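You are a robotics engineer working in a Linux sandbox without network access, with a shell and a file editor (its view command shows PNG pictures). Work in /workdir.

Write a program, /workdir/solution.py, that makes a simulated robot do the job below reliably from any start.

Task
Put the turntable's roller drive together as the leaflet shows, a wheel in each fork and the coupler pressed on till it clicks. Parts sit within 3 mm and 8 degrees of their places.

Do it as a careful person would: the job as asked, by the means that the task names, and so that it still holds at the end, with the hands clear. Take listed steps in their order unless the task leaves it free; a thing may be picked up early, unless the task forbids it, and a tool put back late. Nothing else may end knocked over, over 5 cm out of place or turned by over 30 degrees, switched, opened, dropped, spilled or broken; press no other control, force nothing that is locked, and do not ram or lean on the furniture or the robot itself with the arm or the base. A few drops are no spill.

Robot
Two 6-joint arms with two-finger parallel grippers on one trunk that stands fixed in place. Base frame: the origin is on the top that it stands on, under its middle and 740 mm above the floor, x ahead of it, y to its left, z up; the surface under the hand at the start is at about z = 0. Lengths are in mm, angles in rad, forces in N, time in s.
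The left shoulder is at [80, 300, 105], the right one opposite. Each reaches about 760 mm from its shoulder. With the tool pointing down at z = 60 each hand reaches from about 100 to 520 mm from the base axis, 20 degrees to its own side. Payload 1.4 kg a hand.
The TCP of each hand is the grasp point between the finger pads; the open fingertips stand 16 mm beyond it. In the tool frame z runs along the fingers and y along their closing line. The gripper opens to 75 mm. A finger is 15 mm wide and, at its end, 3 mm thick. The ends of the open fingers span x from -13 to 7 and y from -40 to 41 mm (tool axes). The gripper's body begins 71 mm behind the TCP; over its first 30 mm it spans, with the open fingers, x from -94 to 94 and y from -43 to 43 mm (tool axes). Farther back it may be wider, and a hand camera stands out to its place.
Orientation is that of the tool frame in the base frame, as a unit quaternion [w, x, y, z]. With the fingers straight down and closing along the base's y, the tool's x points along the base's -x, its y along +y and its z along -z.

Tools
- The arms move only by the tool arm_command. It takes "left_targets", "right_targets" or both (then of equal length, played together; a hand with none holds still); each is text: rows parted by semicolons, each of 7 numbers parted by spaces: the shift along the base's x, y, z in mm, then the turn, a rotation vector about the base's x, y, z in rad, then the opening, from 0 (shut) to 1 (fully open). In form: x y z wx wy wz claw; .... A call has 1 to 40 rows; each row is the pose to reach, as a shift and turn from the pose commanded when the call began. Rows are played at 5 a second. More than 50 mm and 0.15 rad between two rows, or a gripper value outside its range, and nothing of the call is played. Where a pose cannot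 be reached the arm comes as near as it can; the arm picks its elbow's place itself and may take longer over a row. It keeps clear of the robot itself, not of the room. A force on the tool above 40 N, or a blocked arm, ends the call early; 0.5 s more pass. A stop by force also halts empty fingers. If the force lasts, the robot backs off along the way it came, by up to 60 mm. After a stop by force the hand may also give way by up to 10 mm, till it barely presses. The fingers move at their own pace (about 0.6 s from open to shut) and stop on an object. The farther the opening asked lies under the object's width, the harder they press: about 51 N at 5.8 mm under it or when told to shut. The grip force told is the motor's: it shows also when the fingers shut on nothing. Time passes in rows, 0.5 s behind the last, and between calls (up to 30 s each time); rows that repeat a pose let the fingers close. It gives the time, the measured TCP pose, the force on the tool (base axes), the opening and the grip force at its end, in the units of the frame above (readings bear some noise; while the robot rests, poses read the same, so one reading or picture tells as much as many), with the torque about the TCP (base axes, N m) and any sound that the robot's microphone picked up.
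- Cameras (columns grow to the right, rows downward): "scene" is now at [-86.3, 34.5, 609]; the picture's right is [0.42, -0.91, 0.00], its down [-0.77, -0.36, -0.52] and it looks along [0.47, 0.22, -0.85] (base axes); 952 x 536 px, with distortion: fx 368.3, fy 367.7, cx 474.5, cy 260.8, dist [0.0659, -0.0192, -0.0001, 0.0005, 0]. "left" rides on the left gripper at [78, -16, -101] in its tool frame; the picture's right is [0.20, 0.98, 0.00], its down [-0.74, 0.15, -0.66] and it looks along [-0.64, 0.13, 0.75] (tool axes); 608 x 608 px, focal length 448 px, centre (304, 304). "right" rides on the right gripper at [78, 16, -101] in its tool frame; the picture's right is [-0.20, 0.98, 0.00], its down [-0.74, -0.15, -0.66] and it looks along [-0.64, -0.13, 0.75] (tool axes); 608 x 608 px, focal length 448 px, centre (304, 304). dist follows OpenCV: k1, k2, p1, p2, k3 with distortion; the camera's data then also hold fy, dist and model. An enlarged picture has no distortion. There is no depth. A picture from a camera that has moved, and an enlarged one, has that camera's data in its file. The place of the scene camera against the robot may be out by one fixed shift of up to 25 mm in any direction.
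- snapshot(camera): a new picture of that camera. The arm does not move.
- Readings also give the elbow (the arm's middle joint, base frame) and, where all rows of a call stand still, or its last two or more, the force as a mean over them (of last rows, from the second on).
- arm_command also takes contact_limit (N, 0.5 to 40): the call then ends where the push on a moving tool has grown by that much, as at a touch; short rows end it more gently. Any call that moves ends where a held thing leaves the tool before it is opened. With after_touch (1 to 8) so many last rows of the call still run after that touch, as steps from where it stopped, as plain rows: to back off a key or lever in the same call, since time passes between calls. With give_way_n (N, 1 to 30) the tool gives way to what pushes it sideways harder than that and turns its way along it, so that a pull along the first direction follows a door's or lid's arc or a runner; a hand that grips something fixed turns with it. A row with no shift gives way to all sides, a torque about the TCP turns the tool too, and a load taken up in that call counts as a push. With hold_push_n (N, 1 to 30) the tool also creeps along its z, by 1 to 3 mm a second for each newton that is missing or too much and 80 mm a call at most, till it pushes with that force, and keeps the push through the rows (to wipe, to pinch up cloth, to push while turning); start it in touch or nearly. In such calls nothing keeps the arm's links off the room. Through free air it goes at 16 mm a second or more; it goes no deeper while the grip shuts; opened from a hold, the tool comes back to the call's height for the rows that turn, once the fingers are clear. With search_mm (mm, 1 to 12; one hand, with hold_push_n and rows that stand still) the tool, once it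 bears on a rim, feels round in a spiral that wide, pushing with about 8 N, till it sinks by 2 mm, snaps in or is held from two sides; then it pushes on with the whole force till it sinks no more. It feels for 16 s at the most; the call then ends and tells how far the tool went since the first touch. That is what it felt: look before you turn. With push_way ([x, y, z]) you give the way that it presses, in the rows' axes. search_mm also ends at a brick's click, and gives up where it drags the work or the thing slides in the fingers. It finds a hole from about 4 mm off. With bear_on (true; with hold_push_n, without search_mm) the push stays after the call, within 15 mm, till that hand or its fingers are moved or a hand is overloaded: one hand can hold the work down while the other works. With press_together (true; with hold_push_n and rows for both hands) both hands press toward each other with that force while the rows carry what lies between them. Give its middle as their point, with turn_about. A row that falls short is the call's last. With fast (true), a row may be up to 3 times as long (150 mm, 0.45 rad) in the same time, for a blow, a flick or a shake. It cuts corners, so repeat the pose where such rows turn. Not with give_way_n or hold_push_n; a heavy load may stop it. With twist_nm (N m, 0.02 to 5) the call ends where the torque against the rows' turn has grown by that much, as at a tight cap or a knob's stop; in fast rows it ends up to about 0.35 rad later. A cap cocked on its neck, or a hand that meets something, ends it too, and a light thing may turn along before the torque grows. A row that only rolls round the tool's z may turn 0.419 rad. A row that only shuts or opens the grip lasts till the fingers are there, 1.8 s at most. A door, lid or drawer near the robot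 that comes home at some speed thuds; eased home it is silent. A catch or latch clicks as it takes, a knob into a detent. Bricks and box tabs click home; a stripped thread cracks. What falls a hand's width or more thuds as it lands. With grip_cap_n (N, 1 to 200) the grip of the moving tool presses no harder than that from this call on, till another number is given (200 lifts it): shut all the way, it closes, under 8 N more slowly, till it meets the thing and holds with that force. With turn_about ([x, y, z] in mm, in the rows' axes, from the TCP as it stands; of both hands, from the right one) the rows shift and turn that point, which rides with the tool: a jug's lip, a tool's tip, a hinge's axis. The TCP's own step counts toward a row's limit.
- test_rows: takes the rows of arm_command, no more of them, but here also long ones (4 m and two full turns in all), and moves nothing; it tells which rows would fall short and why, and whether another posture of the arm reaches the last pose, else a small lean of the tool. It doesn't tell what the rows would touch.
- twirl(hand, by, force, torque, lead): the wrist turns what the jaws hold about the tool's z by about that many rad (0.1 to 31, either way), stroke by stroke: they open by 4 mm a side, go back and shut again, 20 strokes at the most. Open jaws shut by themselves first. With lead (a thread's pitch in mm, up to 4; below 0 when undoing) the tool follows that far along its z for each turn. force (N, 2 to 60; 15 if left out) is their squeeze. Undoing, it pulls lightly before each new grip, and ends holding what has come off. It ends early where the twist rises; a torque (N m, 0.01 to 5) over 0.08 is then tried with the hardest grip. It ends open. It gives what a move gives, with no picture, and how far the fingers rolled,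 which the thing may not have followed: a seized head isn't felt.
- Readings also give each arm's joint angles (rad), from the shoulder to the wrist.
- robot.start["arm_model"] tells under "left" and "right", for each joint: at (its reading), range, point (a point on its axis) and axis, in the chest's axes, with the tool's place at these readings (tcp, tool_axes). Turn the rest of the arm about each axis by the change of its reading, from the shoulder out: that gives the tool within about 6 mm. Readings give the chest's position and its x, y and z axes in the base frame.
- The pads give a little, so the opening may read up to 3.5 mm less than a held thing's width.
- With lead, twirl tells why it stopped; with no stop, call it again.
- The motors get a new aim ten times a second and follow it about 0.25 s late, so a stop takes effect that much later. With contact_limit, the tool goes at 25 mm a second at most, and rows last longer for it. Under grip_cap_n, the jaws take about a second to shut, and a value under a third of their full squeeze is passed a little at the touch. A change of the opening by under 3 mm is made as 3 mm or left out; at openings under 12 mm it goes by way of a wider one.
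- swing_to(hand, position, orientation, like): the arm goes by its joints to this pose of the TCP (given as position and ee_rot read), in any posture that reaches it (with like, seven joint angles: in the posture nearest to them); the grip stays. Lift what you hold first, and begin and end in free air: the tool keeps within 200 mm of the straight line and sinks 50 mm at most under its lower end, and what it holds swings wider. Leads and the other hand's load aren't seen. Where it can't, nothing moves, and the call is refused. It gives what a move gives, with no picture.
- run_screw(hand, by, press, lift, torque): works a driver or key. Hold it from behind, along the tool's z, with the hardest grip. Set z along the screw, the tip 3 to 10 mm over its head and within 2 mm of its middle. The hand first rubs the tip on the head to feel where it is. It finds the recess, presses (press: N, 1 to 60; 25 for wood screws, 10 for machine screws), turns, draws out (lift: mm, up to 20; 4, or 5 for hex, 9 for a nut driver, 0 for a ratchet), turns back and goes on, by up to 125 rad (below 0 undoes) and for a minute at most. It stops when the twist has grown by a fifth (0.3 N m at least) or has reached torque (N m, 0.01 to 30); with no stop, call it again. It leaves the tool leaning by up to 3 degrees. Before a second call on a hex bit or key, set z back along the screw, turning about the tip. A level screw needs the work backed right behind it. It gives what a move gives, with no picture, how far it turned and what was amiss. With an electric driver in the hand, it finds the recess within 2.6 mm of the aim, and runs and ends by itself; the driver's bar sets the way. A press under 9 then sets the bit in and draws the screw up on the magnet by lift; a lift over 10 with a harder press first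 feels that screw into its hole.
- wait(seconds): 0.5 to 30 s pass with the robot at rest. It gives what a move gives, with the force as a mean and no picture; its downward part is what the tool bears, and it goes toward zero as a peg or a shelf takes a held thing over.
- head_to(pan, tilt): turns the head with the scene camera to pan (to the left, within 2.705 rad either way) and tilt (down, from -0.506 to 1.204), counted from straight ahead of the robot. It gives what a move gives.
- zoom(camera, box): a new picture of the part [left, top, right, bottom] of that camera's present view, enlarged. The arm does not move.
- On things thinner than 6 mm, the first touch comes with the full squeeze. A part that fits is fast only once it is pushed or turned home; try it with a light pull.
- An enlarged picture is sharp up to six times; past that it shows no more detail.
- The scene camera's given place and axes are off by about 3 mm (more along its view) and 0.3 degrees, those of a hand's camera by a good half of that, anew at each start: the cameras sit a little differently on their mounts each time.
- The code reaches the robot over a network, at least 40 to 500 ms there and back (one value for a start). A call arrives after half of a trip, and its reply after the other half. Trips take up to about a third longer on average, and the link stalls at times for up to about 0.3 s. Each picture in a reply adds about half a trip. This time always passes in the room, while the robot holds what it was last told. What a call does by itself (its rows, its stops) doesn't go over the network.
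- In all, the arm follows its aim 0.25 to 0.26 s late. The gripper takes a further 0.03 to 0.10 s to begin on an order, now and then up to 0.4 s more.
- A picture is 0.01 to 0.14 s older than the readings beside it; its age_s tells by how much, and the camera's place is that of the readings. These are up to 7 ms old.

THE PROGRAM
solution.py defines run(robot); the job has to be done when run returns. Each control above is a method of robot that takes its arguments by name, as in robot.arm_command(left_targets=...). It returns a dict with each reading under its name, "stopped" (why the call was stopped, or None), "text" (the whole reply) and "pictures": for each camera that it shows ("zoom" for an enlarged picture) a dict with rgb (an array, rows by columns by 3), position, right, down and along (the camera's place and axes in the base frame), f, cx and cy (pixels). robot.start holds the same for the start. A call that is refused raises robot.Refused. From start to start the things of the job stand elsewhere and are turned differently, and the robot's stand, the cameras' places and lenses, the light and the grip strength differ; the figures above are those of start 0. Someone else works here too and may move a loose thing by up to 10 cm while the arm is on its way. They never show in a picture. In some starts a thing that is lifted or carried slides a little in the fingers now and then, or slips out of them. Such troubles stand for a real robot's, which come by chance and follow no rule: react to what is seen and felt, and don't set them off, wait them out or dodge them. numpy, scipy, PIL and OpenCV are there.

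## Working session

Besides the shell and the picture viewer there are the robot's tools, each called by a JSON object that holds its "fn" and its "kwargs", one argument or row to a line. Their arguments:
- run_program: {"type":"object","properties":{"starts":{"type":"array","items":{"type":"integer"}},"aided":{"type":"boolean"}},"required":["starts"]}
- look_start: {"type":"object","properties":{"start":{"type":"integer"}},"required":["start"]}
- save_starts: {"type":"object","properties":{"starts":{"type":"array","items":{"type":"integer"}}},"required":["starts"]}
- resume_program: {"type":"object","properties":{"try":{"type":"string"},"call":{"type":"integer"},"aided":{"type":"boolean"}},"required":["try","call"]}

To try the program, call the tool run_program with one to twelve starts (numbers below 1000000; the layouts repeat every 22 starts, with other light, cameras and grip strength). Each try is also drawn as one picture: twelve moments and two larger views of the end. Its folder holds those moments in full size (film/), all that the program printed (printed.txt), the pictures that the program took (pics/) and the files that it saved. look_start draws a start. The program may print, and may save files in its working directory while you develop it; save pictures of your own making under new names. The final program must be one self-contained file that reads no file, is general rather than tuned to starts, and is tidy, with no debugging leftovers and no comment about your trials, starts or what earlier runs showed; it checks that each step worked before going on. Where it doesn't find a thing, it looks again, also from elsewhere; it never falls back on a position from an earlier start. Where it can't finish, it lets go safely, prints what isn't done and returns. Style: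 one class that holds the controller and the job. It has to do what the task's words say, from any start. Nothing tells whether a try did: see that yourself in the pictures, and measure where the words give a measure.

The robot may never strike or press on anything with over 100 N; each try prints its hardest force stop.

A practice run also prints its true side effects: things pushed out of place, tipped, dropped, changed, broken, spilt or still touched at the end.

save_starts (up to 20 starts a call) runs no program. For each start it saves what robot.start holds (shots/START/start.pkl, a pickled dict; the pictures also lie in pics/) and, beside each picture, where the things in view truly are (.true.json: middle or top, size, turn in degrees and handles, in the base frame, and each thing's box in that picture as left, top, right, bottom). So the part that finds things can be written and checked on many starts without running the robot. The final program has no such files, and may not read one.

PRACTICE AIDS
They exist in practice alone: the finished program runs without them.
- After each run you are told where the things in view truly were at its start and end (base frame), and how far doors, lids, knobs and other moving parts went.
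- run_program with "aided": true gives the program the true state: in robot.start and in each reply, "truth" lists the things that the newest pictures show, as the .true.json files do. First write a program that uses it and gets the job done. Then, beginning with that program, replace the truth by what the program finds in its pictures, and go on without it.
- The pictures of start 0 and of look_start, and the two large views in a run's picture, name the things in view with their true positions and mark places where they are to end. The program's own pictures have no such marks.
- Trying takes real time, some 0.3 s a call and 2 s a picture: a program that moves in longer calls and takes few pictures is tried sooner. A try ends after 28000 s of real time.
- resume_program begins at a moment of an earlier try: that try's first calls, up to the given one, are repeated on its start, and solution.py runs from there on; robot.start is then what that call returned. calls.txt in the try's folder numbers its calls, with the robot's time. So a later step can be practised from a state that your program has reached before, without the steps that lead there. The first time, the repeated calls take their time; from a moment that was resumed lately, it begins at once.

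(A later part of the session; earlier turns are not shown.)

View /workdir/dev/a.png

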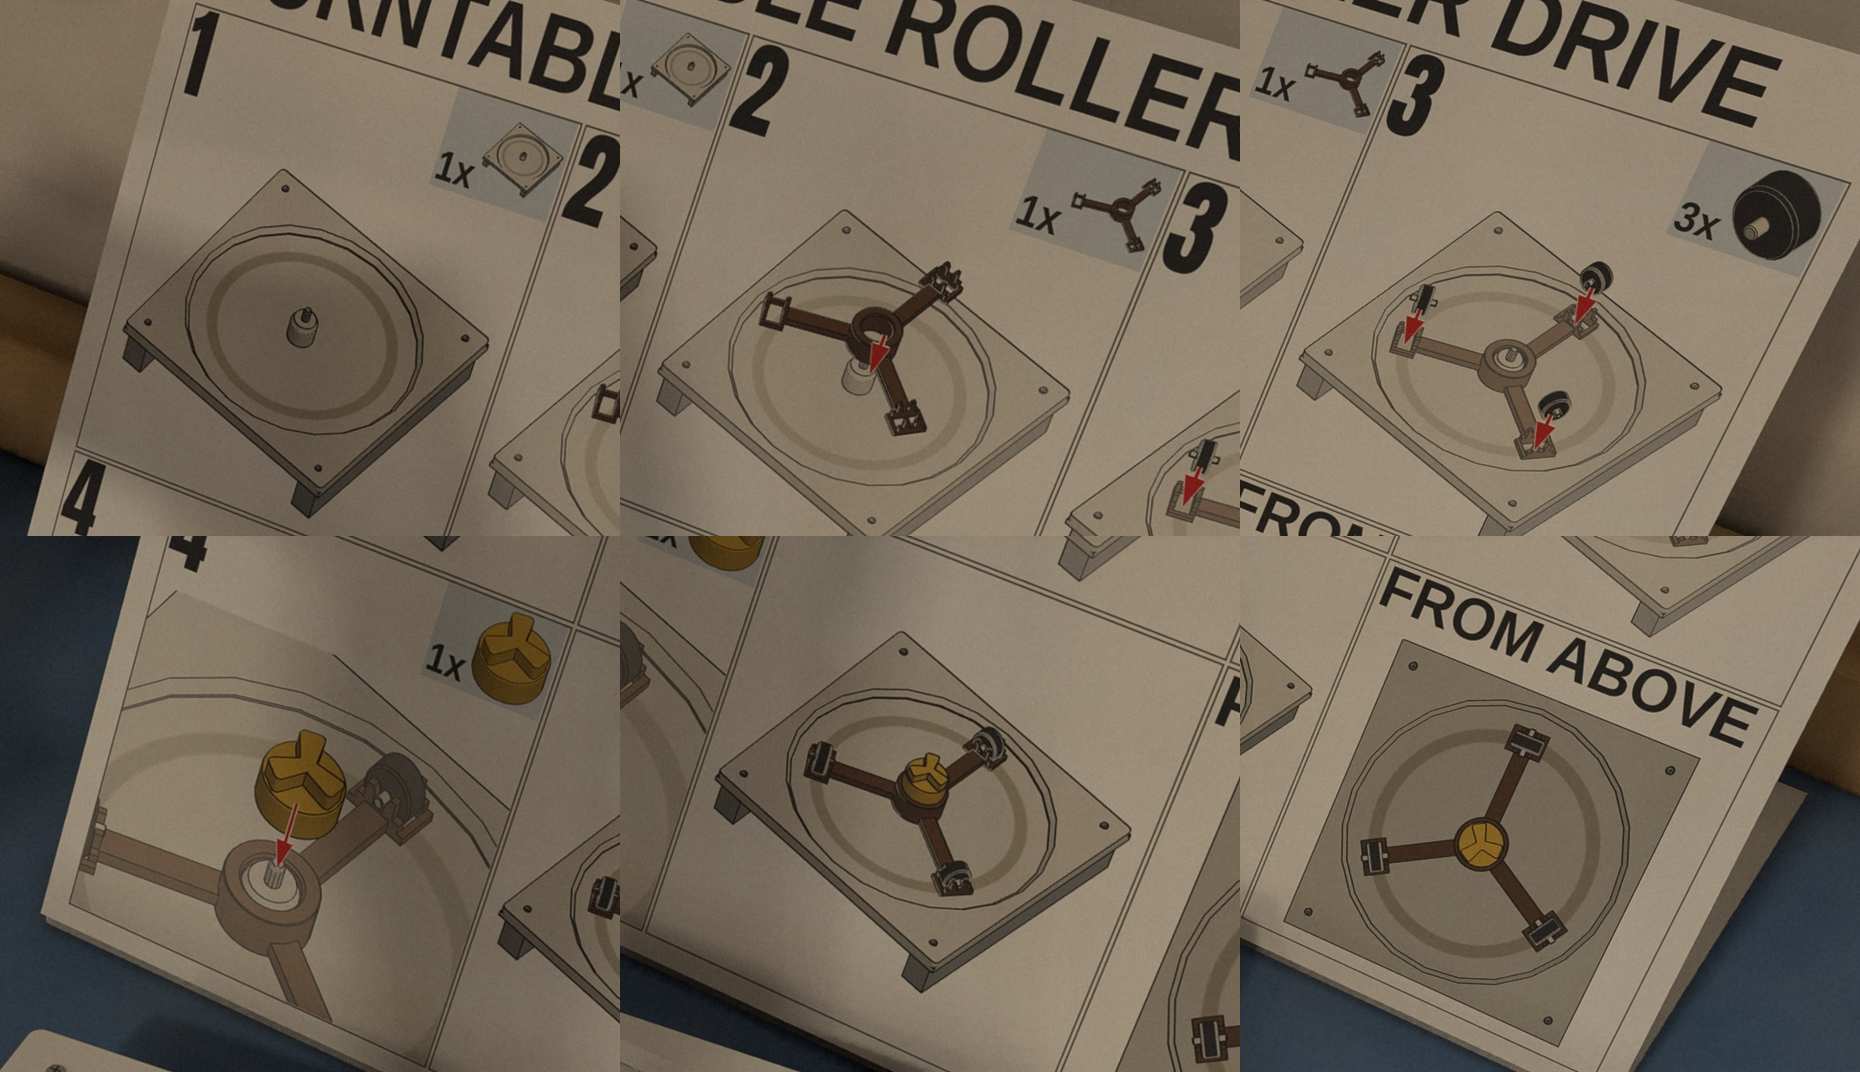

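View /workdir/dev/b.png

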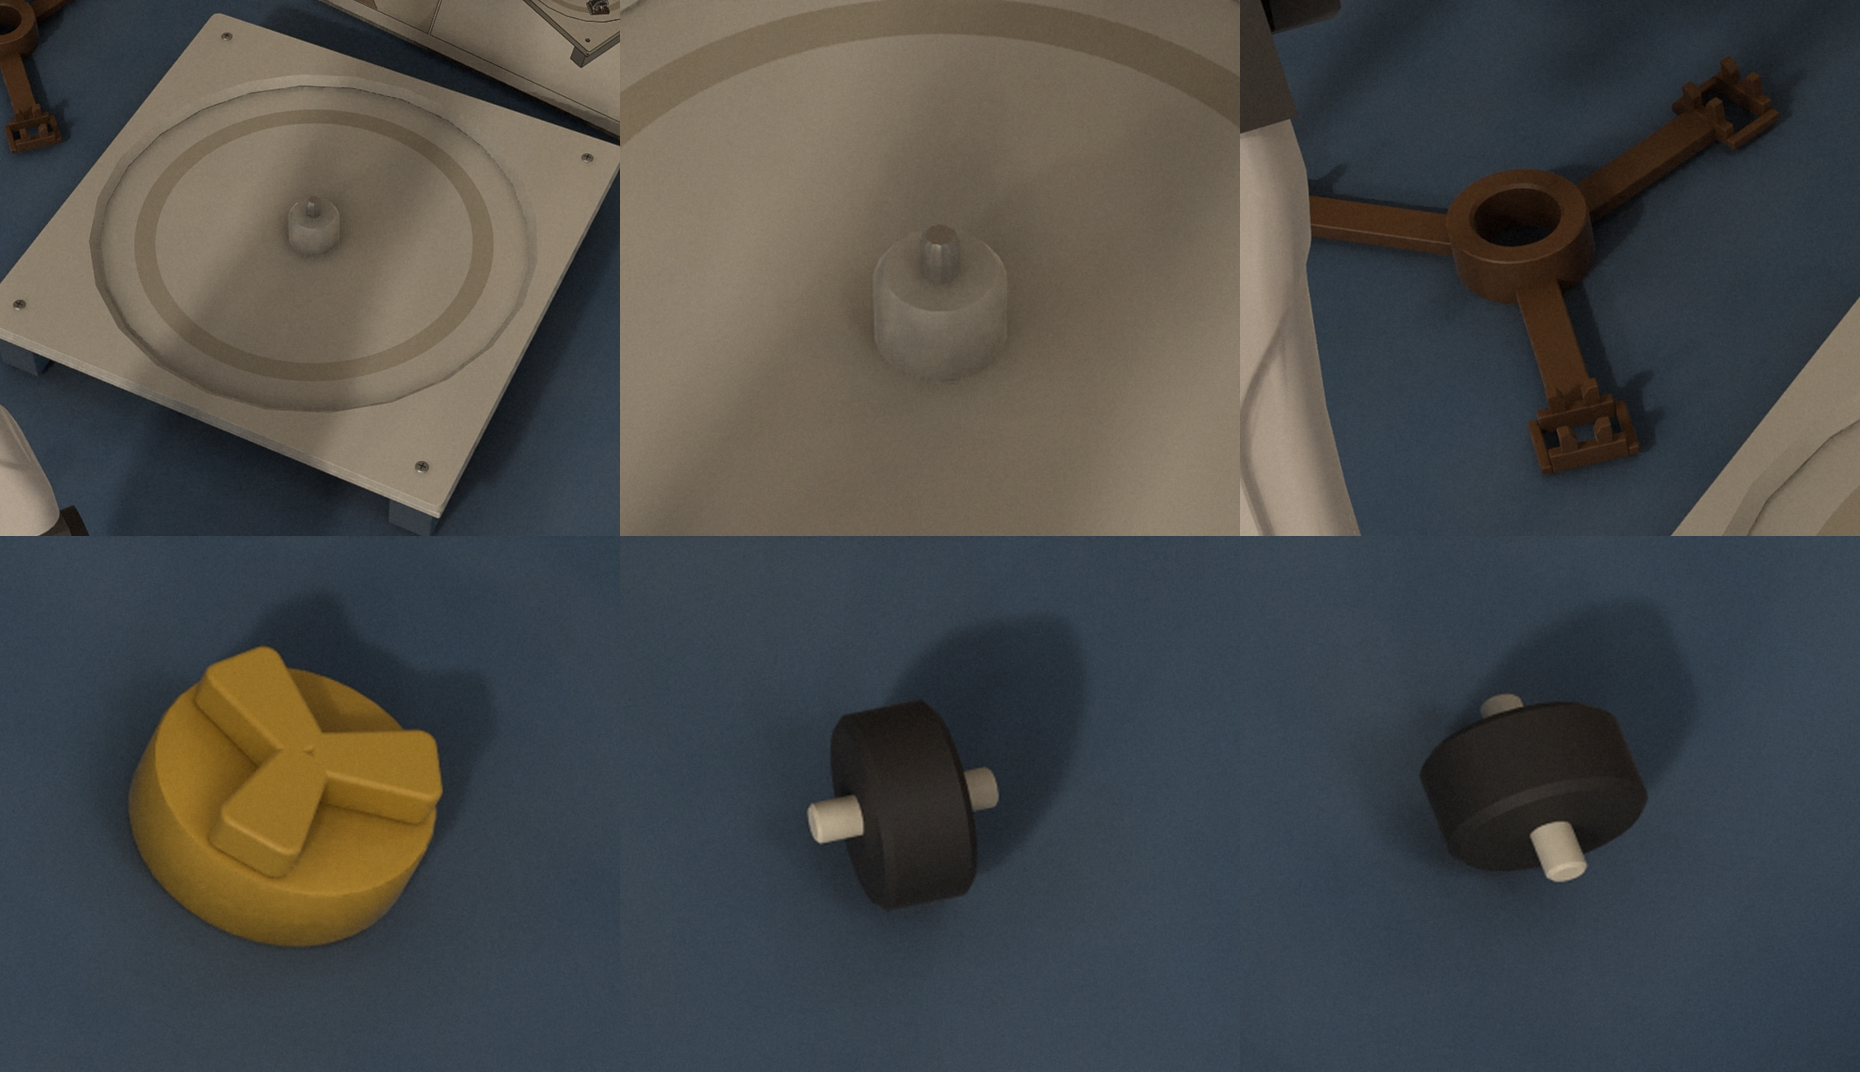

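```bash
cd /workdir; cat > dev/shift.py <<'E'
import json,pickle,numpy as np,cv2
def proj(p,X):
    R=np.array([p['right'],p['down'],p['along']])
    K=np.array([[p['f'],0,p['cx']],[0,p.get('fy',p['f']),p['cy']],[0,0,1]])
    c=(np.atleast_2d(X)-p['position'])@R.T
    return cv2.projectPoints(c.astype(float),np.zeros(3),np.zeros(3),K,np.array(p.get('dist',np.zeros(5)),float))[0][:,0]
def ray(p,uv):
    R=np.array([p['right'],p['down'],p['along']])
    K=np.array([[p['f'],0,p['cx']],[0,p.get('fy',p['f']),p['cy']],[0,0,1]])
    n=cv2.undistortPoints(np.array(uv,float).reshape(-1,1,2),K,np.array(p.get('dist',np.zeros(5)),float))[:,0]
    return np.c_[n,np.ones(len(n))]@R
for s in range(24):
    t=json.load(open(f'shots/{s}/pics/000_scene.true.json'))
    d=pickle.load(open(f'shots/{s}/start.pkl','rb'))
    p=d['pictures']['scene']
    out=[]
    for th in t['things']:
        if th['name'] in('drive coupler','turntable wheel'):
            b=th['box']; uv=[(b[0]+b[2])/2,(b[1]+b[3])/2]
            r=ray(p,uv)[0]; X=p['position']+r*(th['centre'][2]-p['position'][2])/r[2]
            out.append(np.round(X[:2]-th['centre'][:2],1).tolist())
    print(s,out,p['dist'],p['rgb'].shape)
E
python3 dev/shift.py
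```

```text
0 [[10.3, 12.3], [9.6, 14.4], [5.2, 15.3], [2.2, 16.6]] [ 0.0659 -0.0192 -0.0001  0.0005  0.    ] (536, 952, 3)
1 [[-3.3, -8.1], [-5.2, -4.9], [-0.4, -7.5]] [ 0.0659 -0.0192 -0.0001  0.0005  0.    ] (536, 952, 3)
2 [[13.7, -18.1], [12.8, -17.1], [7.9, -18.2], [-1.6, -20.8]] [ 0.0659 -0.0192 -0.0001  0.0005  0.    ] (536, 952, 3)
3 [[8.0, 6.3], [15.2, 1.9], [10.9, 7.5], [12.8, 4.4]] [ 0.0659 -0.0192 -0.0001  0.0005  0.    ] (536, 952, 3)
4 [[0.0, 9.0], [1.7, 8.7], [8.3, 8.3], [6.1, 4.6]] [ 0.0659 -0.0192 -0.0001  0.0005  0.    ] (536, 952, 3)
5 [[-1.4, -5.1], [-3.9, -0.7], [-0.3, -1.6], [-2.1, -1.0]] [ 0.0659 -0.0192 -0.0001  0.0005  0.    ] (536, 952, 3)
6 [[14.2, -16.6], [10.1, -16.9], [12.8, -13.9]] [ 0.0659 -0.0192 -0.0001  0.0005  0.    ] (536, 952, 3)
7 [[2.9, 5.2], [3.8, -1.2], [5.5, 5.9], [3.4, 3.0]] [ 0.0659 -0.0192 -0.0001  0.0005  0.    ] (536, 952, 3)
8 [[11.4, 8.6], [14.4, 6.4], [21.7, 7.7], [6.8, 8.6]] [ 0.0659 -0.0192 -0.0001  0.0005  0.    ] (536, 952, 3)
9 [[-2.7, 12.6], [-2.0, 9.7], [3.9, 8.7], [-3.1, 10.0]] [ 0.0659 -0.0192 -0.0001  0.0005  0.    ] (536, 952, 3)
10 [[21.7, -4.9], [19.1, -4.9], [19.0, -8.5], [21.1, -4.5]] [ 0.0659 -0.0192 -0.0001  0.0005  0.    ] (536, 952, 3)
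11 [[14.2, 2.0], [11.4, 1.7], [11.6, 0.8], [9.6, 1.2]] [ 0.0659 -0.0192 -0.0001  0.0005  0.    ] (536, 952, 3)
12 [[-1.1, -7.1], [2.2, -5.3], [-0.2, -6.0], [1.2, -6.5]] [ 0.0659 -0.0192 -0.0001  0.0005  0.    ] (536, 952, 3)
13 [[7.7, -15.0], [6.7, -13.2], [7.6, -13.9], [5.1, -12.2]] [ 0.0659 -0.0192 -0.0001  0.0005  0.    ] (536, 952, 3)
14 [[8.1, -8.6], [4.9, -6.0], [11.3, -9.5], [3.6, -12.6]] [ 0.0659 -0.0192 -0.0001  0.0005  0.    ] (536, 952, 3)
15 [[8.1, -7.5], [12.5, -8.3], [6.4, -11.4], [5.6, -9.0]] [ 0.0659 -0.0192 -0.0001  0.0005  0.    ] (536, 952, 3)
16 [[12.1, -4.8], [9.7, -3.2], [12.8, -5.6], [10.5, -4.6]] [ 0.0659 -0.0192 -0.0001  0.0005  0.    ] (536, 952, 3)
17 [[-3.2, -4.0], [-0.2, -3.2], [-1.6, -5.6], [-4.2, -1.9]] [ 0.0659 -0.0192 -0.0001  0.0005  0.    ] (536, 952, 3)
18 [[11.0, -5.0], [9.4, -3.6], [12.1, -3.0], [9.2, -4.8]] [ 0.0659 -0.0192 -0.0001  0.0005  0.    ] (536, 952, 3)
19 [[2.2, 6.4], [-2.5, 3.3], [-1.2, 5.8], [2.9, 5.4]] [ 0.0659 -0.0192 -0.0001  0.0005  0.    ] (536, 952, 3)
20 [[8.9, -1.5], [9.5, 0.6], [9.5, -1.8], [9.1, -0.1]] [ 0.0659 -0.0192 -0.0001  0.0005  0.    ] (536, 952, 3)
21 [[-4.2, 6.0], [-5.7, 8.2], [-3.4, 8.4], [-5.6, 6.7]] [ 0.0659 -0.0192 -0.0001  0.0005  0.    ] (536, 952, 3)
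22 [[3.5, 8.0], [3.0, 8.8], [2.2, 9.2], [-0.9, 9.1]] [ 0.0659 -0.0192 -0.0001  0.0005  0.    ] (536, 952, 3)
23 [[11.3, 2.0], [9.2, 4.5], [13.8, 4.3]] [ 0.0659 -0.0192 -0.0001  0.0005  0.    ] (536, 952, 3)
```

```bash
cd /workdir; cat > dev/lib0.py <<'E'
import numpy as np, cv2, pickle, time, os
from scipy.spatial.transform import Rotation as Rot
def q2R(q): return Rot.from_quat([q[1],q[2],q[3],q[0]]).as_matrix()
DOWN=np.diag([-1.,1,-1])
def Rz(a): return Rot.from_rotvec([0,0,a]).as_matrix()
class Arm:
    def __init__(s,robot,h):
        s.r=robot; s.h=h; s.last=robot.start
        s.p=np.array(robot.start[h+'_position'],float); s.R=q2R(robot.start[h+'_ee_rot']); s.g=1.0
        s.log=[]
    def pos(s): return np.array(s.last[s.h+'_position'])
    def rot(s): return q2R(s.last[s.h+'_ee_rot'])
    def go(s,p=None,R=None,g=None,step=30,hold=0,**kw):
        p=s.p if p is None else np.array(p,float); R=s.R if R is None else R; g=s.g if g is None else g
        d=p-s.p; w=Rot.from_matrix(R@s.R.T).as_rotvec()
        n=int(max(1,np.ceil(np.linalg.norm(d)/step),np.ceil(np.linalg.norm(w)/0.12)))
        rows=[list(d*k/n)+list(w*k/n)+[g] for k in list(range(1,n+1))+[n]*hold]
        txt='; '.join(' '.join('%.4f'%v for v in r) for r in rows)
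        r=s.r.arm_command(**{s.h+'_targets':txt},**kw)
        s.p,s.R,s.g,s.last=p,R,g,r
        return r
    def show(s,tag=''):
        e=np.degrees(Rot.from_matrix(s.rot()@s.R.T).as_rotvec())
        print(tag,'t',s.last['time_s'],'cmd',s.p.round(1),'err',(s.pos()-s.p).round(1),'rot',e.round(1),'F',s.last[s.h+'_wrist_force'],'q',s.last[s.h+'_joint angles'],s.last['stopped'])
E
cat > solution.py <<'E'
import sys,os
print(os.getcwd(), os.listdir('.'))
sys.path.insert(0,'/workdir/dev')
from lib0 import *
def run(robot):
    a=Arm(robot,'left')
    r=a.go(a.p+[0,0,50]); print(r['text']); print(r.keys(), r['pictures'].keys()); a.show()
    r=a.go([300,360,170],DOWN); a.show()
    r=a.go([323,360,100],DOWN); a.show()
    r=robot.snapshot(camera='left'); print(r['text']); print(r.keys())
    r=robot.zoom(camera='left',box=[200,100,400,300]); print(r['text'])
    for k in range(12):
        a.go(a.p+[1,0,0]); a.show('x+')
    for k in range(12):
        a.go(a.p+[-1,0,0]); a.show('x-')
    for k in range(10):
        a.go(a.p+[0,1,0]); a.show('y+')
    for k in range(10):
        a.go(a.p+[0,-1,0]); a.show('y-')
    for k in range(10):
        a.go(a.p+[0,0,1.5]); a.show('z+')
    for k in range(10):
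        a.go(a.p+[0,0,-1.5]); a.show('z-')
    r=robot.wait(seconds=2); print(r['text'])
E
```

```text
(no output)
```

{"fn": "run_program", "kwargs": {
  "starts": [1]
}}

```text
start 1: the program ran to its end; ended at 83 s after 70 calls; force stops 0; side effects: none; picture: runs/005_start1/film.png
truly, at the start (base frame, mm): turntable plinth middle [323.0, 360.0, 30.0], turned -80.0 degrees; roller guide middle [353.0, 619.0, 8.0], turned 25.0 degrees; turntable wheel middle [308.0, 21.0, 11.0], turned 44.0 degrees; turntable wheel middle [206.0, 163.0, 11.0], turned -41.0 degrees; drive coupler middle [394.0, 78.0, 9.0], turned 179.0 degrees; wheel rest middle [232.0, 15.0, 4.0], turned -90.0 degrees
truly, at the end (base frame, mm): turntable plinth middle [323.0, 360.0, 30.0], turned -80.0 degrees; roller guide middle [353.0, 619.0, 8.0], turned 25.0 degrees; turntable wheel middle [308.0, 21.0, 11.0], turned 44.0 degrees; turntable wheel middle [206.0, 163.0, 11.0], turned -41.0 degrees; drive coupler middle [394.0, 78.0, 9.0], turned 179.0 degrees; leaflet middle [589.0, 344.0, 133.0], turned -89.0 degrees; wheel rest middle [232.0, 15.0, 4.0], turned -90.0 degrees
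71, 1.272, 1.567, -0.195] None
z+ t 68.4 cmd [323. 360. 115.] err [ 0.2 -0.3 -6.8] rot [-0.3  0.8 -0.2] F [0.1, 1.0, -1.0] q [-0.194, 0.171, 0.0, 1.709, 1.278, 1.567, -0.195] None
z- t 69.5 cmd [323.  360.  113.5] err [ 0.5 -0.2 -5.3] rot [-0.3  0.7 -0.2] F [-0.2, 0.0, -0.9] q [-0.194, 0.171, 0.0, 1.709, 1.276, 1.567, -0.195] None
z- t 70.7 cmd [323. 360. 112.] err [ 0.6 -0.2 -3.8] rot [-0.3  0.7 -0.2] F [0.4, -0.2, -0.4] q [-0.194, 0.171, 0.0, 1.709, 1.274, 1.567, -0.195] None
z- t 71.8 cmd [323.  360.  110.5] err [ 0.8 -0.1 -2.4] rot [-0.3  0.6 -0.2] F [1.9, 0.8, 0.4] q [-0.194, 0.171, 0.0, 1.71, 1.274, 1.567, -0.195] None
z- t 73.0 cmd [323. 360. 109.] err [ 0.  -0.6 -2.3] rot [-0.3  0.7 -0.2] F [1.7, 1.1, 0.4] q [-0.192, 0.169, 0.0, 1.717, 1.269, 1.567, -0.195] None
z- t 74.1 cmd [323.  360.  107.5] err [-0.1 -0.3 -2.1] rot [-0.3  0.7 -0.2] F [1.3, 0.4, -0.8] q [-0.194, 0.169, 0.0, 1.723, 1.265, 1.567, -0.197] None
z- t 75.2 cmd [323. 360. 106.] err [-0.3 -0.4 -1.3] rot [-0.3  0.7 -0.2] F [1.5, 0.5, 0.8] q [-0.194, 0.168, 0.0, 1.726, 1.26, 1.567, -0.195] None
z- t 76.4 cmd [323.  360.  104.5] err [ 0.1 -0.1 -0.3] rot [-0.3  0.6 -0.2] F [0.9, 1.1, 0.5] q [-0.194, 0.169, 0.0, 1.726, 1.257, 1.567, -0.197] None
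z- t 77.5 cmd [323. 360. 103.] err [-0.3 -0.5 -0.2] rot [-0.3  0.7 -0.2] F [2.1, 0.0, -0.2] q [-0.192, 0.168, 0.0, 1.735, 1.251, 1.567, -0.195] None
z- t 78.6 cmd [323.  360.  101.5] err [ 0.1 -0.4 -0.2] rot [-0.3  0.6 -0.2] F [0.5, 0.0, 0.6] q [-0.194, 0.168, 0.0, 1.738, 1.246, 1.567, -0.197] None
z- t 79.8 cmd [323. 360. 100.] err [ 0.3 -0.2 -0.1] rot [-0.3  0.5 -0.2] F [1.7, 0.2, -0.1] q [-0.194, 0.168, 0.0, 1.744, 1.239, 1.567, -0.197] None
time_s: 82.7
left_position: [323.1, 359.7, 99.8]
left_ee_rot: [-0.004, 0.002, 1.0, -0.003]
left_wrist_force: [1.2, 0.5, 0.8]
left_mean force: [1.07, 0.38, 0.48]
left_ft_torque: [-0.03, -0.02, 0.0]
left_grip_width: 75.0
left_gripper_force: 0.2
left_joint angles: [-0.194, 0.168, 0.0, 1.745, 1.239, 1.567, -0.197]
left_elbow: [122.9, 312.0, 365.0]
right_position: [399.7, -294.6, 120.9]
right_ee_rot: [-0.008, 0.001, 1.0, 0.006]
right_wrist_force: [-0.1, 0.0, -0.4]
right_mean force: [-0.09, 0.01, -0.03]
right_ft_torque: [0.01, -0.01, 0.0]
right_grip_width: 75.0
right_gripper_force: 0.1
right_joint angles: [0.009, 0.454, 0.0, 1.286, 1.417, 1.559, 0.01]
right_elbow: [196.1, -299.0, 341.9]
chest position: [-0.1, 0.0, 105.1]
chest axes: [[1.0, 0.0, 0.0], [0.0, 1.0, 0.0], [0.0, 0.0, 1.0]]
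head pan, tilt: [0.634, 0.923]
```

```bash
cd /workdir; cut -c1-220 runs/005_start1/printed.txt | sed -e 's/ q \[/ q[/' | grep -v '^right\|^chest\|^head' | head -125; ls runs/005_start1/pics | head -20; ls runs/005_start1/pics | wc -l
```

```text
/workdir/runs/005_start1 ['.link', 'solution.py', 'printed.txt', 'pics']
time_s: 1.2
left_position: [189.7, 629.9, 163.4]
left_ee_rot: [0.002, -0.003, 1.0, 0.013]
left_wrist_force: [-0.4, -2.7, -1.7]
left_ft_torque: [-0.02, -0.03, -0.01]
left_grip_width: 75.0
left_gripper_force: 0.0
left_joint angles: [-1.084, 0.391, 0.0, 1.203, 1.524, 1.58, -1.077]
left_elbow: [117.0, 407.2, 348.9]
left joints allow a turn about the tool's z of: [0.873, 0.0]
dict_keys(['stopped', 'text', 'time_s', 'left_position', 'left_ee_rot', 'left_wrist_force', 'left_ft_torque', 'left_grip_width', 'left_gripper_force', 'left_joint angles', 'left_elbow', 'right_position', 'right_ee_rot', 
 t 1.2 cmd [189.4 630.8 163. ] err [ 0.3 -0.9  0.4] rot [ 0.6 -0.3  0.1] F [-0.4, -2.7, -1.7] q[-1.084, 0.391, 0.0, 1.203, 1.524, 1.58, -1.077] None
 t 4.1 cmd [300. 360. 170.] err [-0.9  0.  -2.1] rot [-0.2  0.1 -0.1] F [-2.0, 0.5, -1.4] q[-0.211, 0.08, 0.0, 1.571, 1.492, 1.567, -0.213] None
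 t 5.7 cmd [323. 360. 100.] err [0.  1.4 3.6] rot [-0.1 -0.6 -0.2] F [-0.7, -0.3, 2.0] q[-0.199, 0.148, 0.0, 1.749, 1.234, 1.566, -0.202] None
taken
dict_keys(['stopped', 'text', 'taken', 'pictures'])
3.04 times; it has an f, cx and cy of its own
x+ t 8.1 cmd [324. 360. 100.] err [-1.2  0.9  3.1] rot [-0.2 -0.5 -0.2] F [-0.6, 0.8, 1.3] q[-0.199, 0.152, 0.0, 1.749, 1.234, 1.567, -0.202] None
x+ t 9.3 cmd [325. 360. 100.] err [-2.2  0.4  1.8] rot [-0.2 -0.2 -0.2] F [-0.4, 0.6, 1.2] q[-0.195, 0.157, 0.0, 1.749, 1.234, 1.567, -0.201] None
x+ t 10.4 cmd [326. 360. 100.] err [-3.2  0.1  1.3] rot [-0.2 -0.1 -0.2] F [-1.4, -0.5, 0.2] q[-0.195, 0.159, 0.0, 1.747, 1.234, 1.567, -0.199] None
x+ t 11.5 cmd [327. 360. 100.] err [-3.9  0.3  0.2] rot [-0.3  0.1 -0.2] F [-1.1, -1.0, -1.0] q[-0.195, 0.162, 0.0, 1.747, 1.234, 1.567, -0.199] None
x+ t 12.7 cmd [328. 360. 100.] err [-3.6  0.  -0.3] rot [-0.3  0.2 -0.2] F [-1.0, 0.4, -0.8] q[-0.194, 0.168, 0.0, 1.744, 1.236, 1.567, -0.197] None
x+ t 13.8 cmd [329. 360. 100.] err [-3.5  0.   0.1] rot [-0.3  0.2 -0.2] F [-0.3, 0.2, -0.1] q[-0.194, 0.171, 0.0, 1.738, 1.236, 1.567, -0.197] None
x+ t 14.9 cmd [330. 360. 100.] err [-3.4  0.  -0.7] rot [-0.2  0.3 -0.2] F [-1.3, -0.1, -1.0] q[-0.194, 0.178, 0.0, 1.735, 1.234, 1.567, -0.197] None
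x+ t 16.1 cmd [331. 360. 100.] err [-3.3  0.4 -0.3] rot [-0.2  0.2 -0.2] F [-0.5, 0.2, -0.2] q[-0.194, 0.18, 0.0, 1.73, 1.236, 1.567, -0.197] None
x+ t 17.2 cmd [332. 360. 100.] err [-3.7 -0.3 -0.1] rot [-0.2  0.1 -0.2] F [-2.0, -0.6, -0.2] q[-0.19, 0.182, 0.0, 1.726, 1.236, 1.567, -0.194] None
x+ t 18.4 cmd [333. 360. 100.] err [-2.5  0.1  0.5] rot [-0.2 -0.1 -0.2] F [-2.0, -0.6, -0.4] q[-0.19, 0.187, 0.0, 1.719, 1.236, 1.567, -0.195] None
x+ t 19.5 cmd [334. 360. 100.] err [-2.6 -0.1 -0.2] rot [-0.2  0.  -0.2] F [-2.4, 0.0, 0.2] q[-0.19, 0.19, 0.0, 1.716, 1.236, 1.567, -0.194] None
x+ t 20.6 cmd [335. 360. 100.] err [-2.6  0.2  0.4] rot [-0.2 -0.2 -0.2] F [-2.0, 0.9, -0.8] q[-0.19, 0.192, 0.0, 1.712, 1.236, 1.567, -0.194] None
x- t 21.8 cmd [334. 360. 100.] err [-1.5  0.2  0.4] rot [-0.2 -0.2 -0.2] F [-1.3, -0.1, -0.1] q[-0.19, 0.192, 0.0, 1.712, 1.236, 1.567, -0.194] None
x- t 22.9 cmd [333. 360. 100.] err [-0.4  0.3  0.4] rot [-0.2 -0.2 -0.2] F [0.6, 1.0, 0.6] q[-0.19, 0.192, 0.0, 1.712, 1.234, 1.567, -0.194] None
x- t 24.1 cmd [332. 360. 100.] err [0.6 0.2 0.4] rot [-0.2 -0.2 -0.2] F [-0.5, 1.0, -0.4] q[-0.19, 0.192, 0.0, 1.712, 1.236, 1.567, -0.194] None
x- t 25.2 cmd [331. 360. 100.] err [1.5 0.3 0.4] rot [-0.2 -0.2 -0.2] F [1.4, -0.1, -0.1] q[-0.19, 0.192, 0.0, 1.712, 1.234, 1.567, -0.194] None
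x- t 26.3 cmd [330. 360. 100.] err [1.9 0.1 0. ] rot [-0.2 -0.1 -0.2] F [0.1, 0.0, 0.1] q[-0.19, 0.192, 0.0, 1.714, 1.234, 1.567, -0.194] None
x- t 27.4 cmd [329. 360. 100.] err [ 2.2  0.4 -0.3] rot [-0.2  0.  -0.2] F [1.3, 0.2, 0.2] q[-0.19, 0.19, 0.0, 1.717, 1.236, 1.567, -0.194] None
x- t 28.6 cmd [328. 360. 100.] err [ 1.4 -0.3 -1.8] rot [-0.3  0.5 -0.2] F [1.4, 0.4, 0.1] q[-0.188, 0.19, 0.0, 1.724, 1.234, 1.567, -0.194] None
x- t 29.7 cmd [327. 360. 100.] err [ 1.9  0.1 -1.9] rot [-0.3  0.5 -0.1] F [1.1, 0.9, 1.2] q[-0.192, 0.188, 0.0, 1.726, 1.234, 1.567, -0.194] None
x- t 30.9 cmd [326. 360. 100.] err [ 2.5 -0.8 -1.5] rot [-0.3  0.5 -0.2] F [1.3, 0.1, 1.1] q[-0.19, 0.185, 0.0, 1.73, 1.236, 1.567, -0.194] None
x- t 32.0 cmd [325. 360. 100.] err [ 1.9 -0.7 -1.6] rot [-0.3  0.5 -0.2] F [1.1, 0.1, 0.4] q[-0.19, 0.182, 0.0, 1.733, 1.236, 1.567, -0.194] None
x- t 33.1 cmd [324. 360. 100.] err [ 1.7 -0.7 -1.7] rot [-0.3  0.5 -0.1] F [2.0, -0.2, 0.1] q[-0.192, 0.178, 0.0, 1.738, 1.236, 1.567, -0.194] None
x- t 34.3 cmd [323. 360. 100.] err [ 2.4 -0.5 -1.7] rot [-0.3  0.5 -0.1] F [2.2, 0.0, 0.5] q[-0.192, 0.176, 0.0, 1.74, 1.236, 1.567, -0.194] None
y+ t 35.4 cmd [323. 361. 100.] err [ 2.  -1.3 -1.5] rot [-0.3  0.5 -0.1] F [2.0, -0.2, 1.0] q[-0.192, 0.176, 0.0, 1.74, 1.236, 1.567, -0.194] None
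y+ t 36.6 cmd [323. 362. 100.] err [ 1.9 -1.8 -1.5] rot [-0.3  0.5  0. ] F [2.2, 0.9, 0.5] q[-0.194, 0.176, 0.0, 1.74, 1.234, 1.567, -0.194] None
y+ t 37.7 cmd [323. 363. 100.] err [ 1.8 -2.2 -1.6] rot [-0.3  0.5  0. ] F [1.9, -0.1, -0.2] q[-0.197, 0.176, 0.0, 1.74, 1.234, 1.567, -0.197] None
y+ t 38.8 cmd [323. 364. 100.] err [ 1.6 -2.5 -1.5] rot [-0.3  0.5  0. ] F [0.9, -0.5, 0.6] q[-0.199, 0.176, 0.0, 1.74, 1.236, 1.567, -0.199] None
y+ t 40.0 cmd [323. 365. 100.] err [ 1.3 -2.3 -1.6] rot [-0.3  0.5  0. ] F [1.2, 0.8, 0.0] q[-0.202, 0.176, 0.0, 1.742, 1.234, 1.567, -0.202] None
y+ t 41.1 cmd [323. 366. 100.] err [ 1.2 -2.3 -1.5] rot [-0.3  0.5  0. ] F [0.6, 0.0, 0.8] q[-0.206, 0.176, 0.0, 1.742, 1.234, 1.567, -0.206] None
y+ t 42.2 cmd [323. 367. 100.] err [ 0.8 -2.  -1.8] rot [-0.3  0.5  0. ] F [0.3, 0.7, 0.3] q[-0.209, 0.176, 0.0, 1.742, 1.234, 1.567, -0.209] None
y+ t 43.4 cmd [323. 368. 100.] err [ 0.8 -3.  -1.8] rot [-0.3  0.5  0. ] F [1.1, -0.3, 0.5] q[-0.209, 0.176, 0.0, 1.742, 1.234, 1.567, -0.209] None
y+ t 44.5 cmd [323. 369. 100.] err [ 0.3 -2.  -1.5] rot [-0.3  0.5  0. ] F [1.2, -0.5, 0.3] q[-0.216, 0.175, 0.0, 1.742, 1.234, 1.567, -0.216] None
y+ t 45.7 cmd [323. 370. 100.] err [ 0.2 -3.  -1.5] rot [-0.3  0.5  0. ] F [1.0, 0.3, 0.6] q[-0.216, 0.175, 0.0, 1.742, 1.234, 1.567, -0.216] None
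y- t 46.8 cmd [323. 369. 100.] err [ 0.2 -2.  -1.5] rot [-0.3  0.5  0. ] F [0.6, -0.2, -1.0] q[-0.216, 0.175, 0.0, 1.742, 1.234, 1.567, -0.216] None
y- t 48.0 cmd [323. 368. 100.] err [ 0.5 -2.1 -1.6] rot [-0.3  0.5 -0.2] F [-0.3, -0.9, 0.1] q[-0.213, 0.175, 0.0, 1.742, 1.234, 1.567, -0.215] None
y- t 49.1 cmd [323. 367. 100.] err [ 0.5 -1.  -1.6] rot [-0.3  0.5 -0.2] F [1.1, 0.1, 0.5] q[-0.213, 0.175, 0.0, 1.742, 1.234, 1.567, -0.216] None
y- t 50.2 cmd [323. 366. 100.] err [ 0.4  0.  -1.6] rot [-0.3  0.5 -0.2] F [0.8, 0.3, 1.0] q[-0.213, 0.175, 0.0, 1.742, 1.234, 1.567, -0.216] None
y- t 51.4 cmd [323. 365. 100.] err [ 0.5  0.4 -1.7] rot [-0.3  0.5 -0.3] F [0.6, 1.8, -0.2] q[-0.211, 0.175, 0.0, 1.742, 1.234, 1.567, -0.215] None
y- t 52.5 cmd [323. 364. 100.] err [ 0.5  0.8 -1.5] rot [-0.3  0.5 -0.2] F [1.3, 0.7, -0.1] q[-0.209, 0.175, 0.0, 1.742, 1.234, 1.567, -0.213] None
y- t 53.6 cmd [323. 363. 100.] err [ 0.6  1.3 -1.6] rot [-0.3  0.5 -0.2] F [1.1, 0.6, 1.2] q[-0.208, 0.175, 0.0, 1.744, 1.234, 1.567, -0.211] None
y- t 54.8 cmd [323. 362. 100.] err [ 0.7  1.4 -2. ] rot [-0.3  0.5 -0.2] F [1.3, 0.8, 0.2] q[-0.204, 0.175, 0.0, 1.744, 1.234, 1.567, -0.209] None
y- t 55.9 cmd [323. 361. 100.] err [ 0.6  0.4 -2.1] rot [-0.3  0.6 -0.3] F [2.0, 1.2, 0.6] q[-0.199, 0.175, 0.0, 1.745, 1.234, 1.567, -0.202] None
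y- t 57.0 cmd [323. 360. 100.] err [ 0.6  0.9 -2.1] rot [-0.3  0.6 -0.2] F [1.6, 0.5, 0.3] q[-0.197, 0.175, 0.0, 1.745, 1.234, 1.567, -0.201] None
z+ t 58.2 cmd [323.  360.  101.5] err [ 0.5  0.2 -3.5] rot [-0.3  0.7 -0.2] F [0.9, 1.6, 0.2] q[-0.195, 0.175, 0.0, 1.745, 1.234, 1.567, -0.199] None
z+ t 59.3 cmd [323. 360. 103.] err [ 0.2  0.1 -4.9] rot [-0.3  0.8 -0.2] F [1.0, 0.8, -1.0] q[-0.195, 0.175, 0.0, 1.745, 1.236, 1.567, -0.199] None
z+ t 60.5 cmd [323.  360.  104.5] err [ 0.   0.  -6.2] rot [-0.3  0.8 -0.2] F [-0.1, 0.8, -1.3] q[-0.194, 0.175, 0.0, 1.745, 1.237, 1.567, -0.197] None
z+ t 61.6 cmd [323. 360. 106.] err [-0.6 -0.1 -6.9] rot [-0.3  0.8 -0.2] F [0.0, -0.6, -0.6] q[-0.195, 0.171, 0.0, 1.745, 1.241, 1.567, -0.199] None
z+ t 62.7 cmd [323.  360.  107.5] err [-0.9 -0.4 -7. ] rot [-0.3  1.  -0.2] F [-0.8, 0.7, -1.4] q[-0.194, 0.173, 0.0, 1.738, 1.25, 1.567, -0.197] None
z+ t 63.9 cmd [323. 360. 109.] err [-0.1 -0.2 -6.9] rot [-0.3  0.8 -0.2] F [0.3, 0.1, -0.5] q[-0.194, 0.171, 0.0, 1.731, 1.253, 1.567, -0.197] None
z+ t 65.0 cmd [323.  360.  110.5] err [-0.7 -0.4 -7. ] rot [-0.5  1.  -0.2] F [0.3, 0.7, -0.3] q[-0.194, 0.171, 0.0, 1.728, 1.26, 1.567, -0.197] None
z+ t 66.1 cmd [323. 360. 112.] err [-0.1 -0.2 -6.8] rot [-0.3  0.8 -0.2] F [-0.4, 0.3, -1.4] q[-0.194, 0.171, 0.0, 1.721, 1.265, 1.567, -0.197] None
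z+ t 67.3 cmd [323.  360.  113.5] err [ 0.7 -0.3 -5.8] rot [-0.2  0.7 -0.2] F [0.5, -0.1, -0.6] q[-0.192, 0.171, 0.0, 1.71, 1.272, 1.567, -0.195] None
z+ t 68.4 cmd [323. 360. 115.] err [ 0.2 -0.3 -6.8] rot [-0.3  0.8 -0.2] F [0.1, 1.0, -1.0] q[-0.194, 0.171, 0.0, 1.709, 1.278, 1.567, -0.195] None
z- t 69.5 cmd [323.  360.  113.5] err [ 0.5 -0.2 -5.3] rot [-0.3  0.7 -0.2] F [-0.2, 0.0, -0.9] q[-0.194, 0.171, 0.0, 1.709, 1.276, 1.567, -0.195] None
z- t 70.7 cmd [323. 360. 112.] err [ 0.6 -0.2 -3.8] rot [-0.3  0.7 -0.2] F [0.4, -0.2, -0.4] q[-0.194, 0.171, 0.0, 1.709, 1.274, 1.567, -0.195] None
z- t 71.8 cmd [323.  360.  110.5] err [ 0.8 -0.1 -2.4] rot [-0.3  0.6 -0.2] F [1.9, 0.8, 0.4] q[-0.194, 0.171, 0.0, 1.71, 1.274, 1.567, -0.195] None
z- t 73.0 cmd [323. 360. 109.] err [ 0.  -0.6 -2.3] rot [-0.3  0.7 -0.2] F [1.7, 1.1, 0.4] q[-0.192, 0.169, 0.0, 1.717, 1.269, 1.567, -0.195] None
z- t 74.1 cmd [323.  360.  107.5] err [-0.1 -0.3 -2.1] rot [-0.3  0.7 -0.2] F [1.3, 0.4, -0.8] q[-0.194, 0.169, 0.0, 1.723, 1.265, 1.567, -0.197] None
z- t 75.2 cmd [323. 360. 106.] err [-0.3 -0.4 -1.3] rot [-0.3  0.7 -0.2] F [1.5, 0.5, 0.8] q[-0.194, 0.168, 0.0, 1.726, 1.26, 1.567, -0.195] None
z- t 76.4 cmd [323.  360.  104.5] err [ 0.1 -0.1 -0.3] rot [-0.3  0.6 -0.2] F [0.9, 1.1, 0.5] q[-0.194, 0.169, 0.0, 1.726, 1.257, 1.567, -0.197] None
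z- t 77.5 cmd [323. 360. 103.] err [-0.3 -0.5 -0.2] rot [-0.3  0.7 -0.2] F [2.1, 0.0, -0.2] q[-0.192, 0.168, 0.0, 1.735, 1.251, 1.567, -0.195] None
z- t 78.6 cmd [323.  360.  101.5] err [ 0.1 -0.4 -0.2] rot [-0.3  0.6 -0.2] F [0.5, 0.0, 0.6] q[-0.194, 0.168, 0.0, 1.738, 1.246, 1.567, -0.197] None
z- t 79.8 cmd [323. 360. 100.] err [ 0.3 -0.2 -0.1] rot [-0.3  0.5 -0.2] F [1.7, 0.2, -0.1] q[-0.194, 0.168, 0.0, 1.744, 1.239, 1.567, -0.197] None
time_s: 82.7
left_position: [323.1, 359.7, 99.8]
left_ee_rot: [-0.004, 0.002, 1.0, -0.003]
left_wrist_force: [1.2, 0.5, 0.8]
left_mean force: [1.07, 0.38, 0.48]
left_ft_torque: [-0.03, -0.02, 0.0]
left_grip_width: 75.0
left_gripper_force: 0.2
left_joint angles: [-0.194, 0.168, 0.0, 1.745, 1.239, 1.567, -0.197]
left_elbow: [122.9, 312.0, 365.0]
000_left.json
000_left.png
000_right.json
000_right.png
000_scene.json
000_scene.png
005_left.json
005_left.png
006_zoom.json
006_zoom.png
10
```

View /workdir/runs/005_start1/film.png

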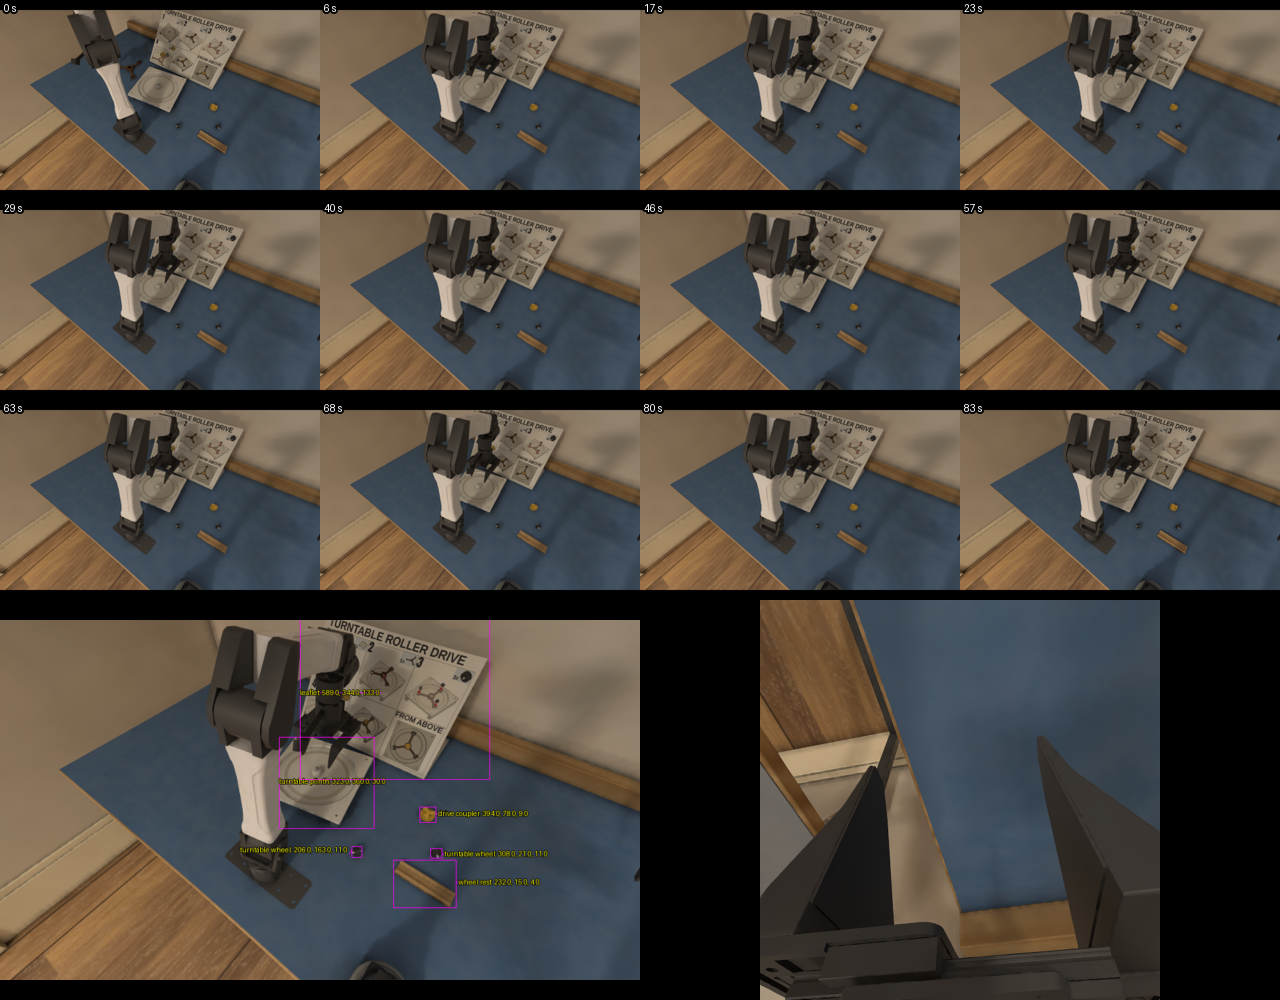

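```bash
cd /workdir; python3 -c "
import cv2,numpy as np
a=cv2.imread('runs/005_start1/pics/005_left.png');b=cv2.imread('runs/005_start1/pics/006_zoom.png');print(b.shape)
cv2.imwrite('dev/a.png',np.hstack([a,b]))"; cat runs/005_start1/pics/005_left.json runs/005_start1/pics/006_zoom.json
```

```text
(608, 608, 3)
{"position": [244.3, 345.9, 203.8], "right": [-0.1991, 0.98, -0.0028], "down": [0.7319, 0.1506, 0.6646], "along": [0.6517, 0.1303, -0.7472], "f": 447.8, "cx": 304.0, "cy": 304.0, "age_s": 0.101}{"position": [244.3, 345.9, 203.8], "right": [-0.1991, 0.98, -0.0028], "down": [0.732, 0.1506, 0.6645], "along": [0.6516, 0.1303, -0.7473], "f": 1361.3, "cx": 316.2, "cy": 620.2, "age_s": 0.108}
```

View /workdir/dev/a.png

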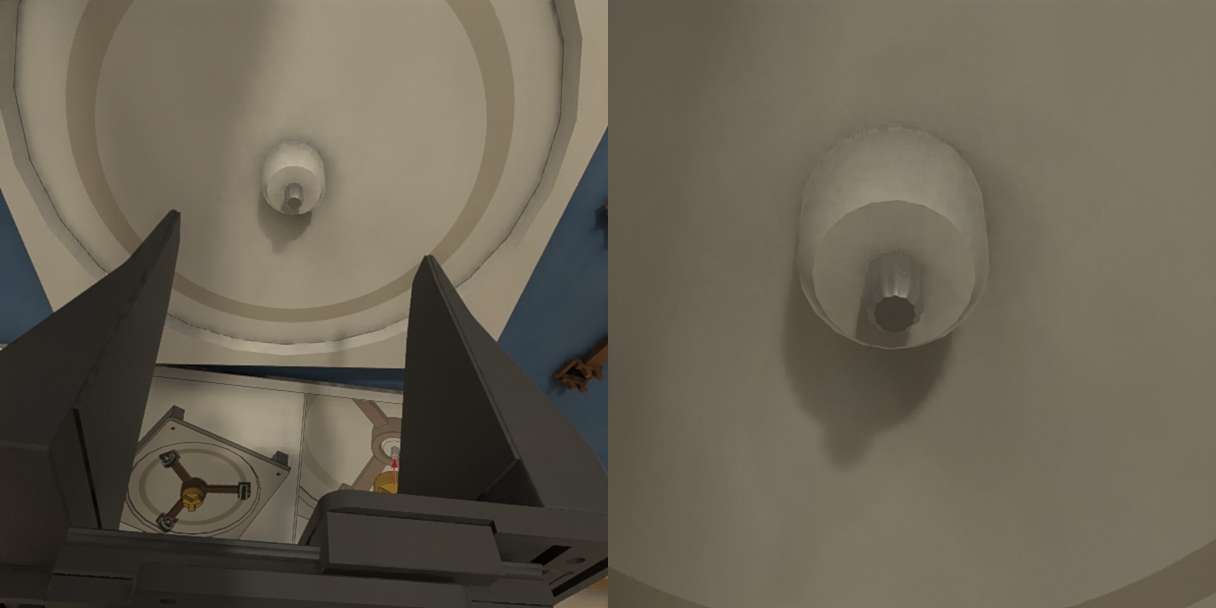

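```bash
cd /workdir; cat >> dev/lib0.py <<'E'
def proj(p,X):
    R=np.array([p['right'],p['down'],p['along']]); c=(np.atleast_2d(X)-p['position'])@R.T
    return c[:,:2]/c[:,2:]*p['f']+[p['cx'],p['cy']]
def zoom_at(robot,cam,full,X,half):
    u,v=proj(full,X)[0]
    u=np.clip(u,half,608-half); v=np.clip(v,half,608-half)
    return robot.zoom(camera=cam,box=[int(u-half),int(v-half),int(u-half)+2*half,int(v-half)+2*half])['pictures']['zoom']
def Ry(a): return Rot.from_rotvec([0,a,0]).as_matrix()
def Rx(a): return Rot.from_rotvec([a,0,0]).as_matrix()
E
cat > solution.py <<'E'
import sys,os
sys.path.insert(0,'/workdir/dev')
from lib0 import *
def run(robot):
    a=Arm(robot,'left'); out=[]
    def shot(tag,pts=(),half=60):
        f=robot.snapshot(camera='left')['pictures']['left']
        zs=[zoom_at(robot,'left',f,X,half) for X in pts]
        out.append(dict(tag=tag,full=f,zooms=zs,read={k:v for k,v in a.last.items() if k!='pictures'},cmd=(a.p,a.R)))
        a.show(tag)
    a.go([330,300,150],DOWN)
    P=np.array([315,259,0.]); G=np.array([247,548,0.])
    for yaw in (0,1.2,-1.2):
        a.go(P+[0,0,100],Rz(yaw)@DOWN); shot('plinth',[P+[0,0,48]],60)
    a.go(P+[0,0,85],Ry(-0.55)@DOWN); shot('plinth',[P+[0,0,48]],70)
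    a.go(P+[0,0,150],DOWN)
    a.go(G+[0,0,150],DOWN)
    F=[G+[73*np.cos(t),73*np.sin(t),6] for t in np.radians([101,221,341])]
    for yaw in (0,0.9,1.8,-0.7):
        a.go(G+[0,0,70],Rz(yaw)@DOWN); shot('guide',F+[G+[0,0,8]],75)
    a.go(G+[0,0,70],Rz(0.9)@Ry(-0.55)@DOWN); shot('guide',F+[G+[0,0,8]],75)
    a.go(G+[0,0,150],DOWN)
    a.go([250,300,150],DOWN)
    W=np.array([255,60,11.]); C=np.array([285,-46,9.])
    a.go(W+[0,0,150],DOWN)
    for yaw in (0,-0.8,-1.57):
        a.go(W+[0,0,35],Rz(yaw)@DOWN); shot('wheel',[W],70)
    for yaw in (-1.57,-0.8,0):
        a.go(C+[0,0,35],Rz(yaw)@DOWN); shot('coupler',[C],85)
    a.go(C+[0,0,80]);
    for g in (0.6,0.4,0.28,0.0):
        a.go(g=g,hold=4); shot('fingers %.1f'%a.last['left_grip_width'])
        out[-1]['zooms'].append(robot.zoom(camera='left',box=[150,150,450,450])['pictures']['zoom'])
    pickle.dump(out,open('out.pkl','wb'))
E
```

```text
(no output)
```

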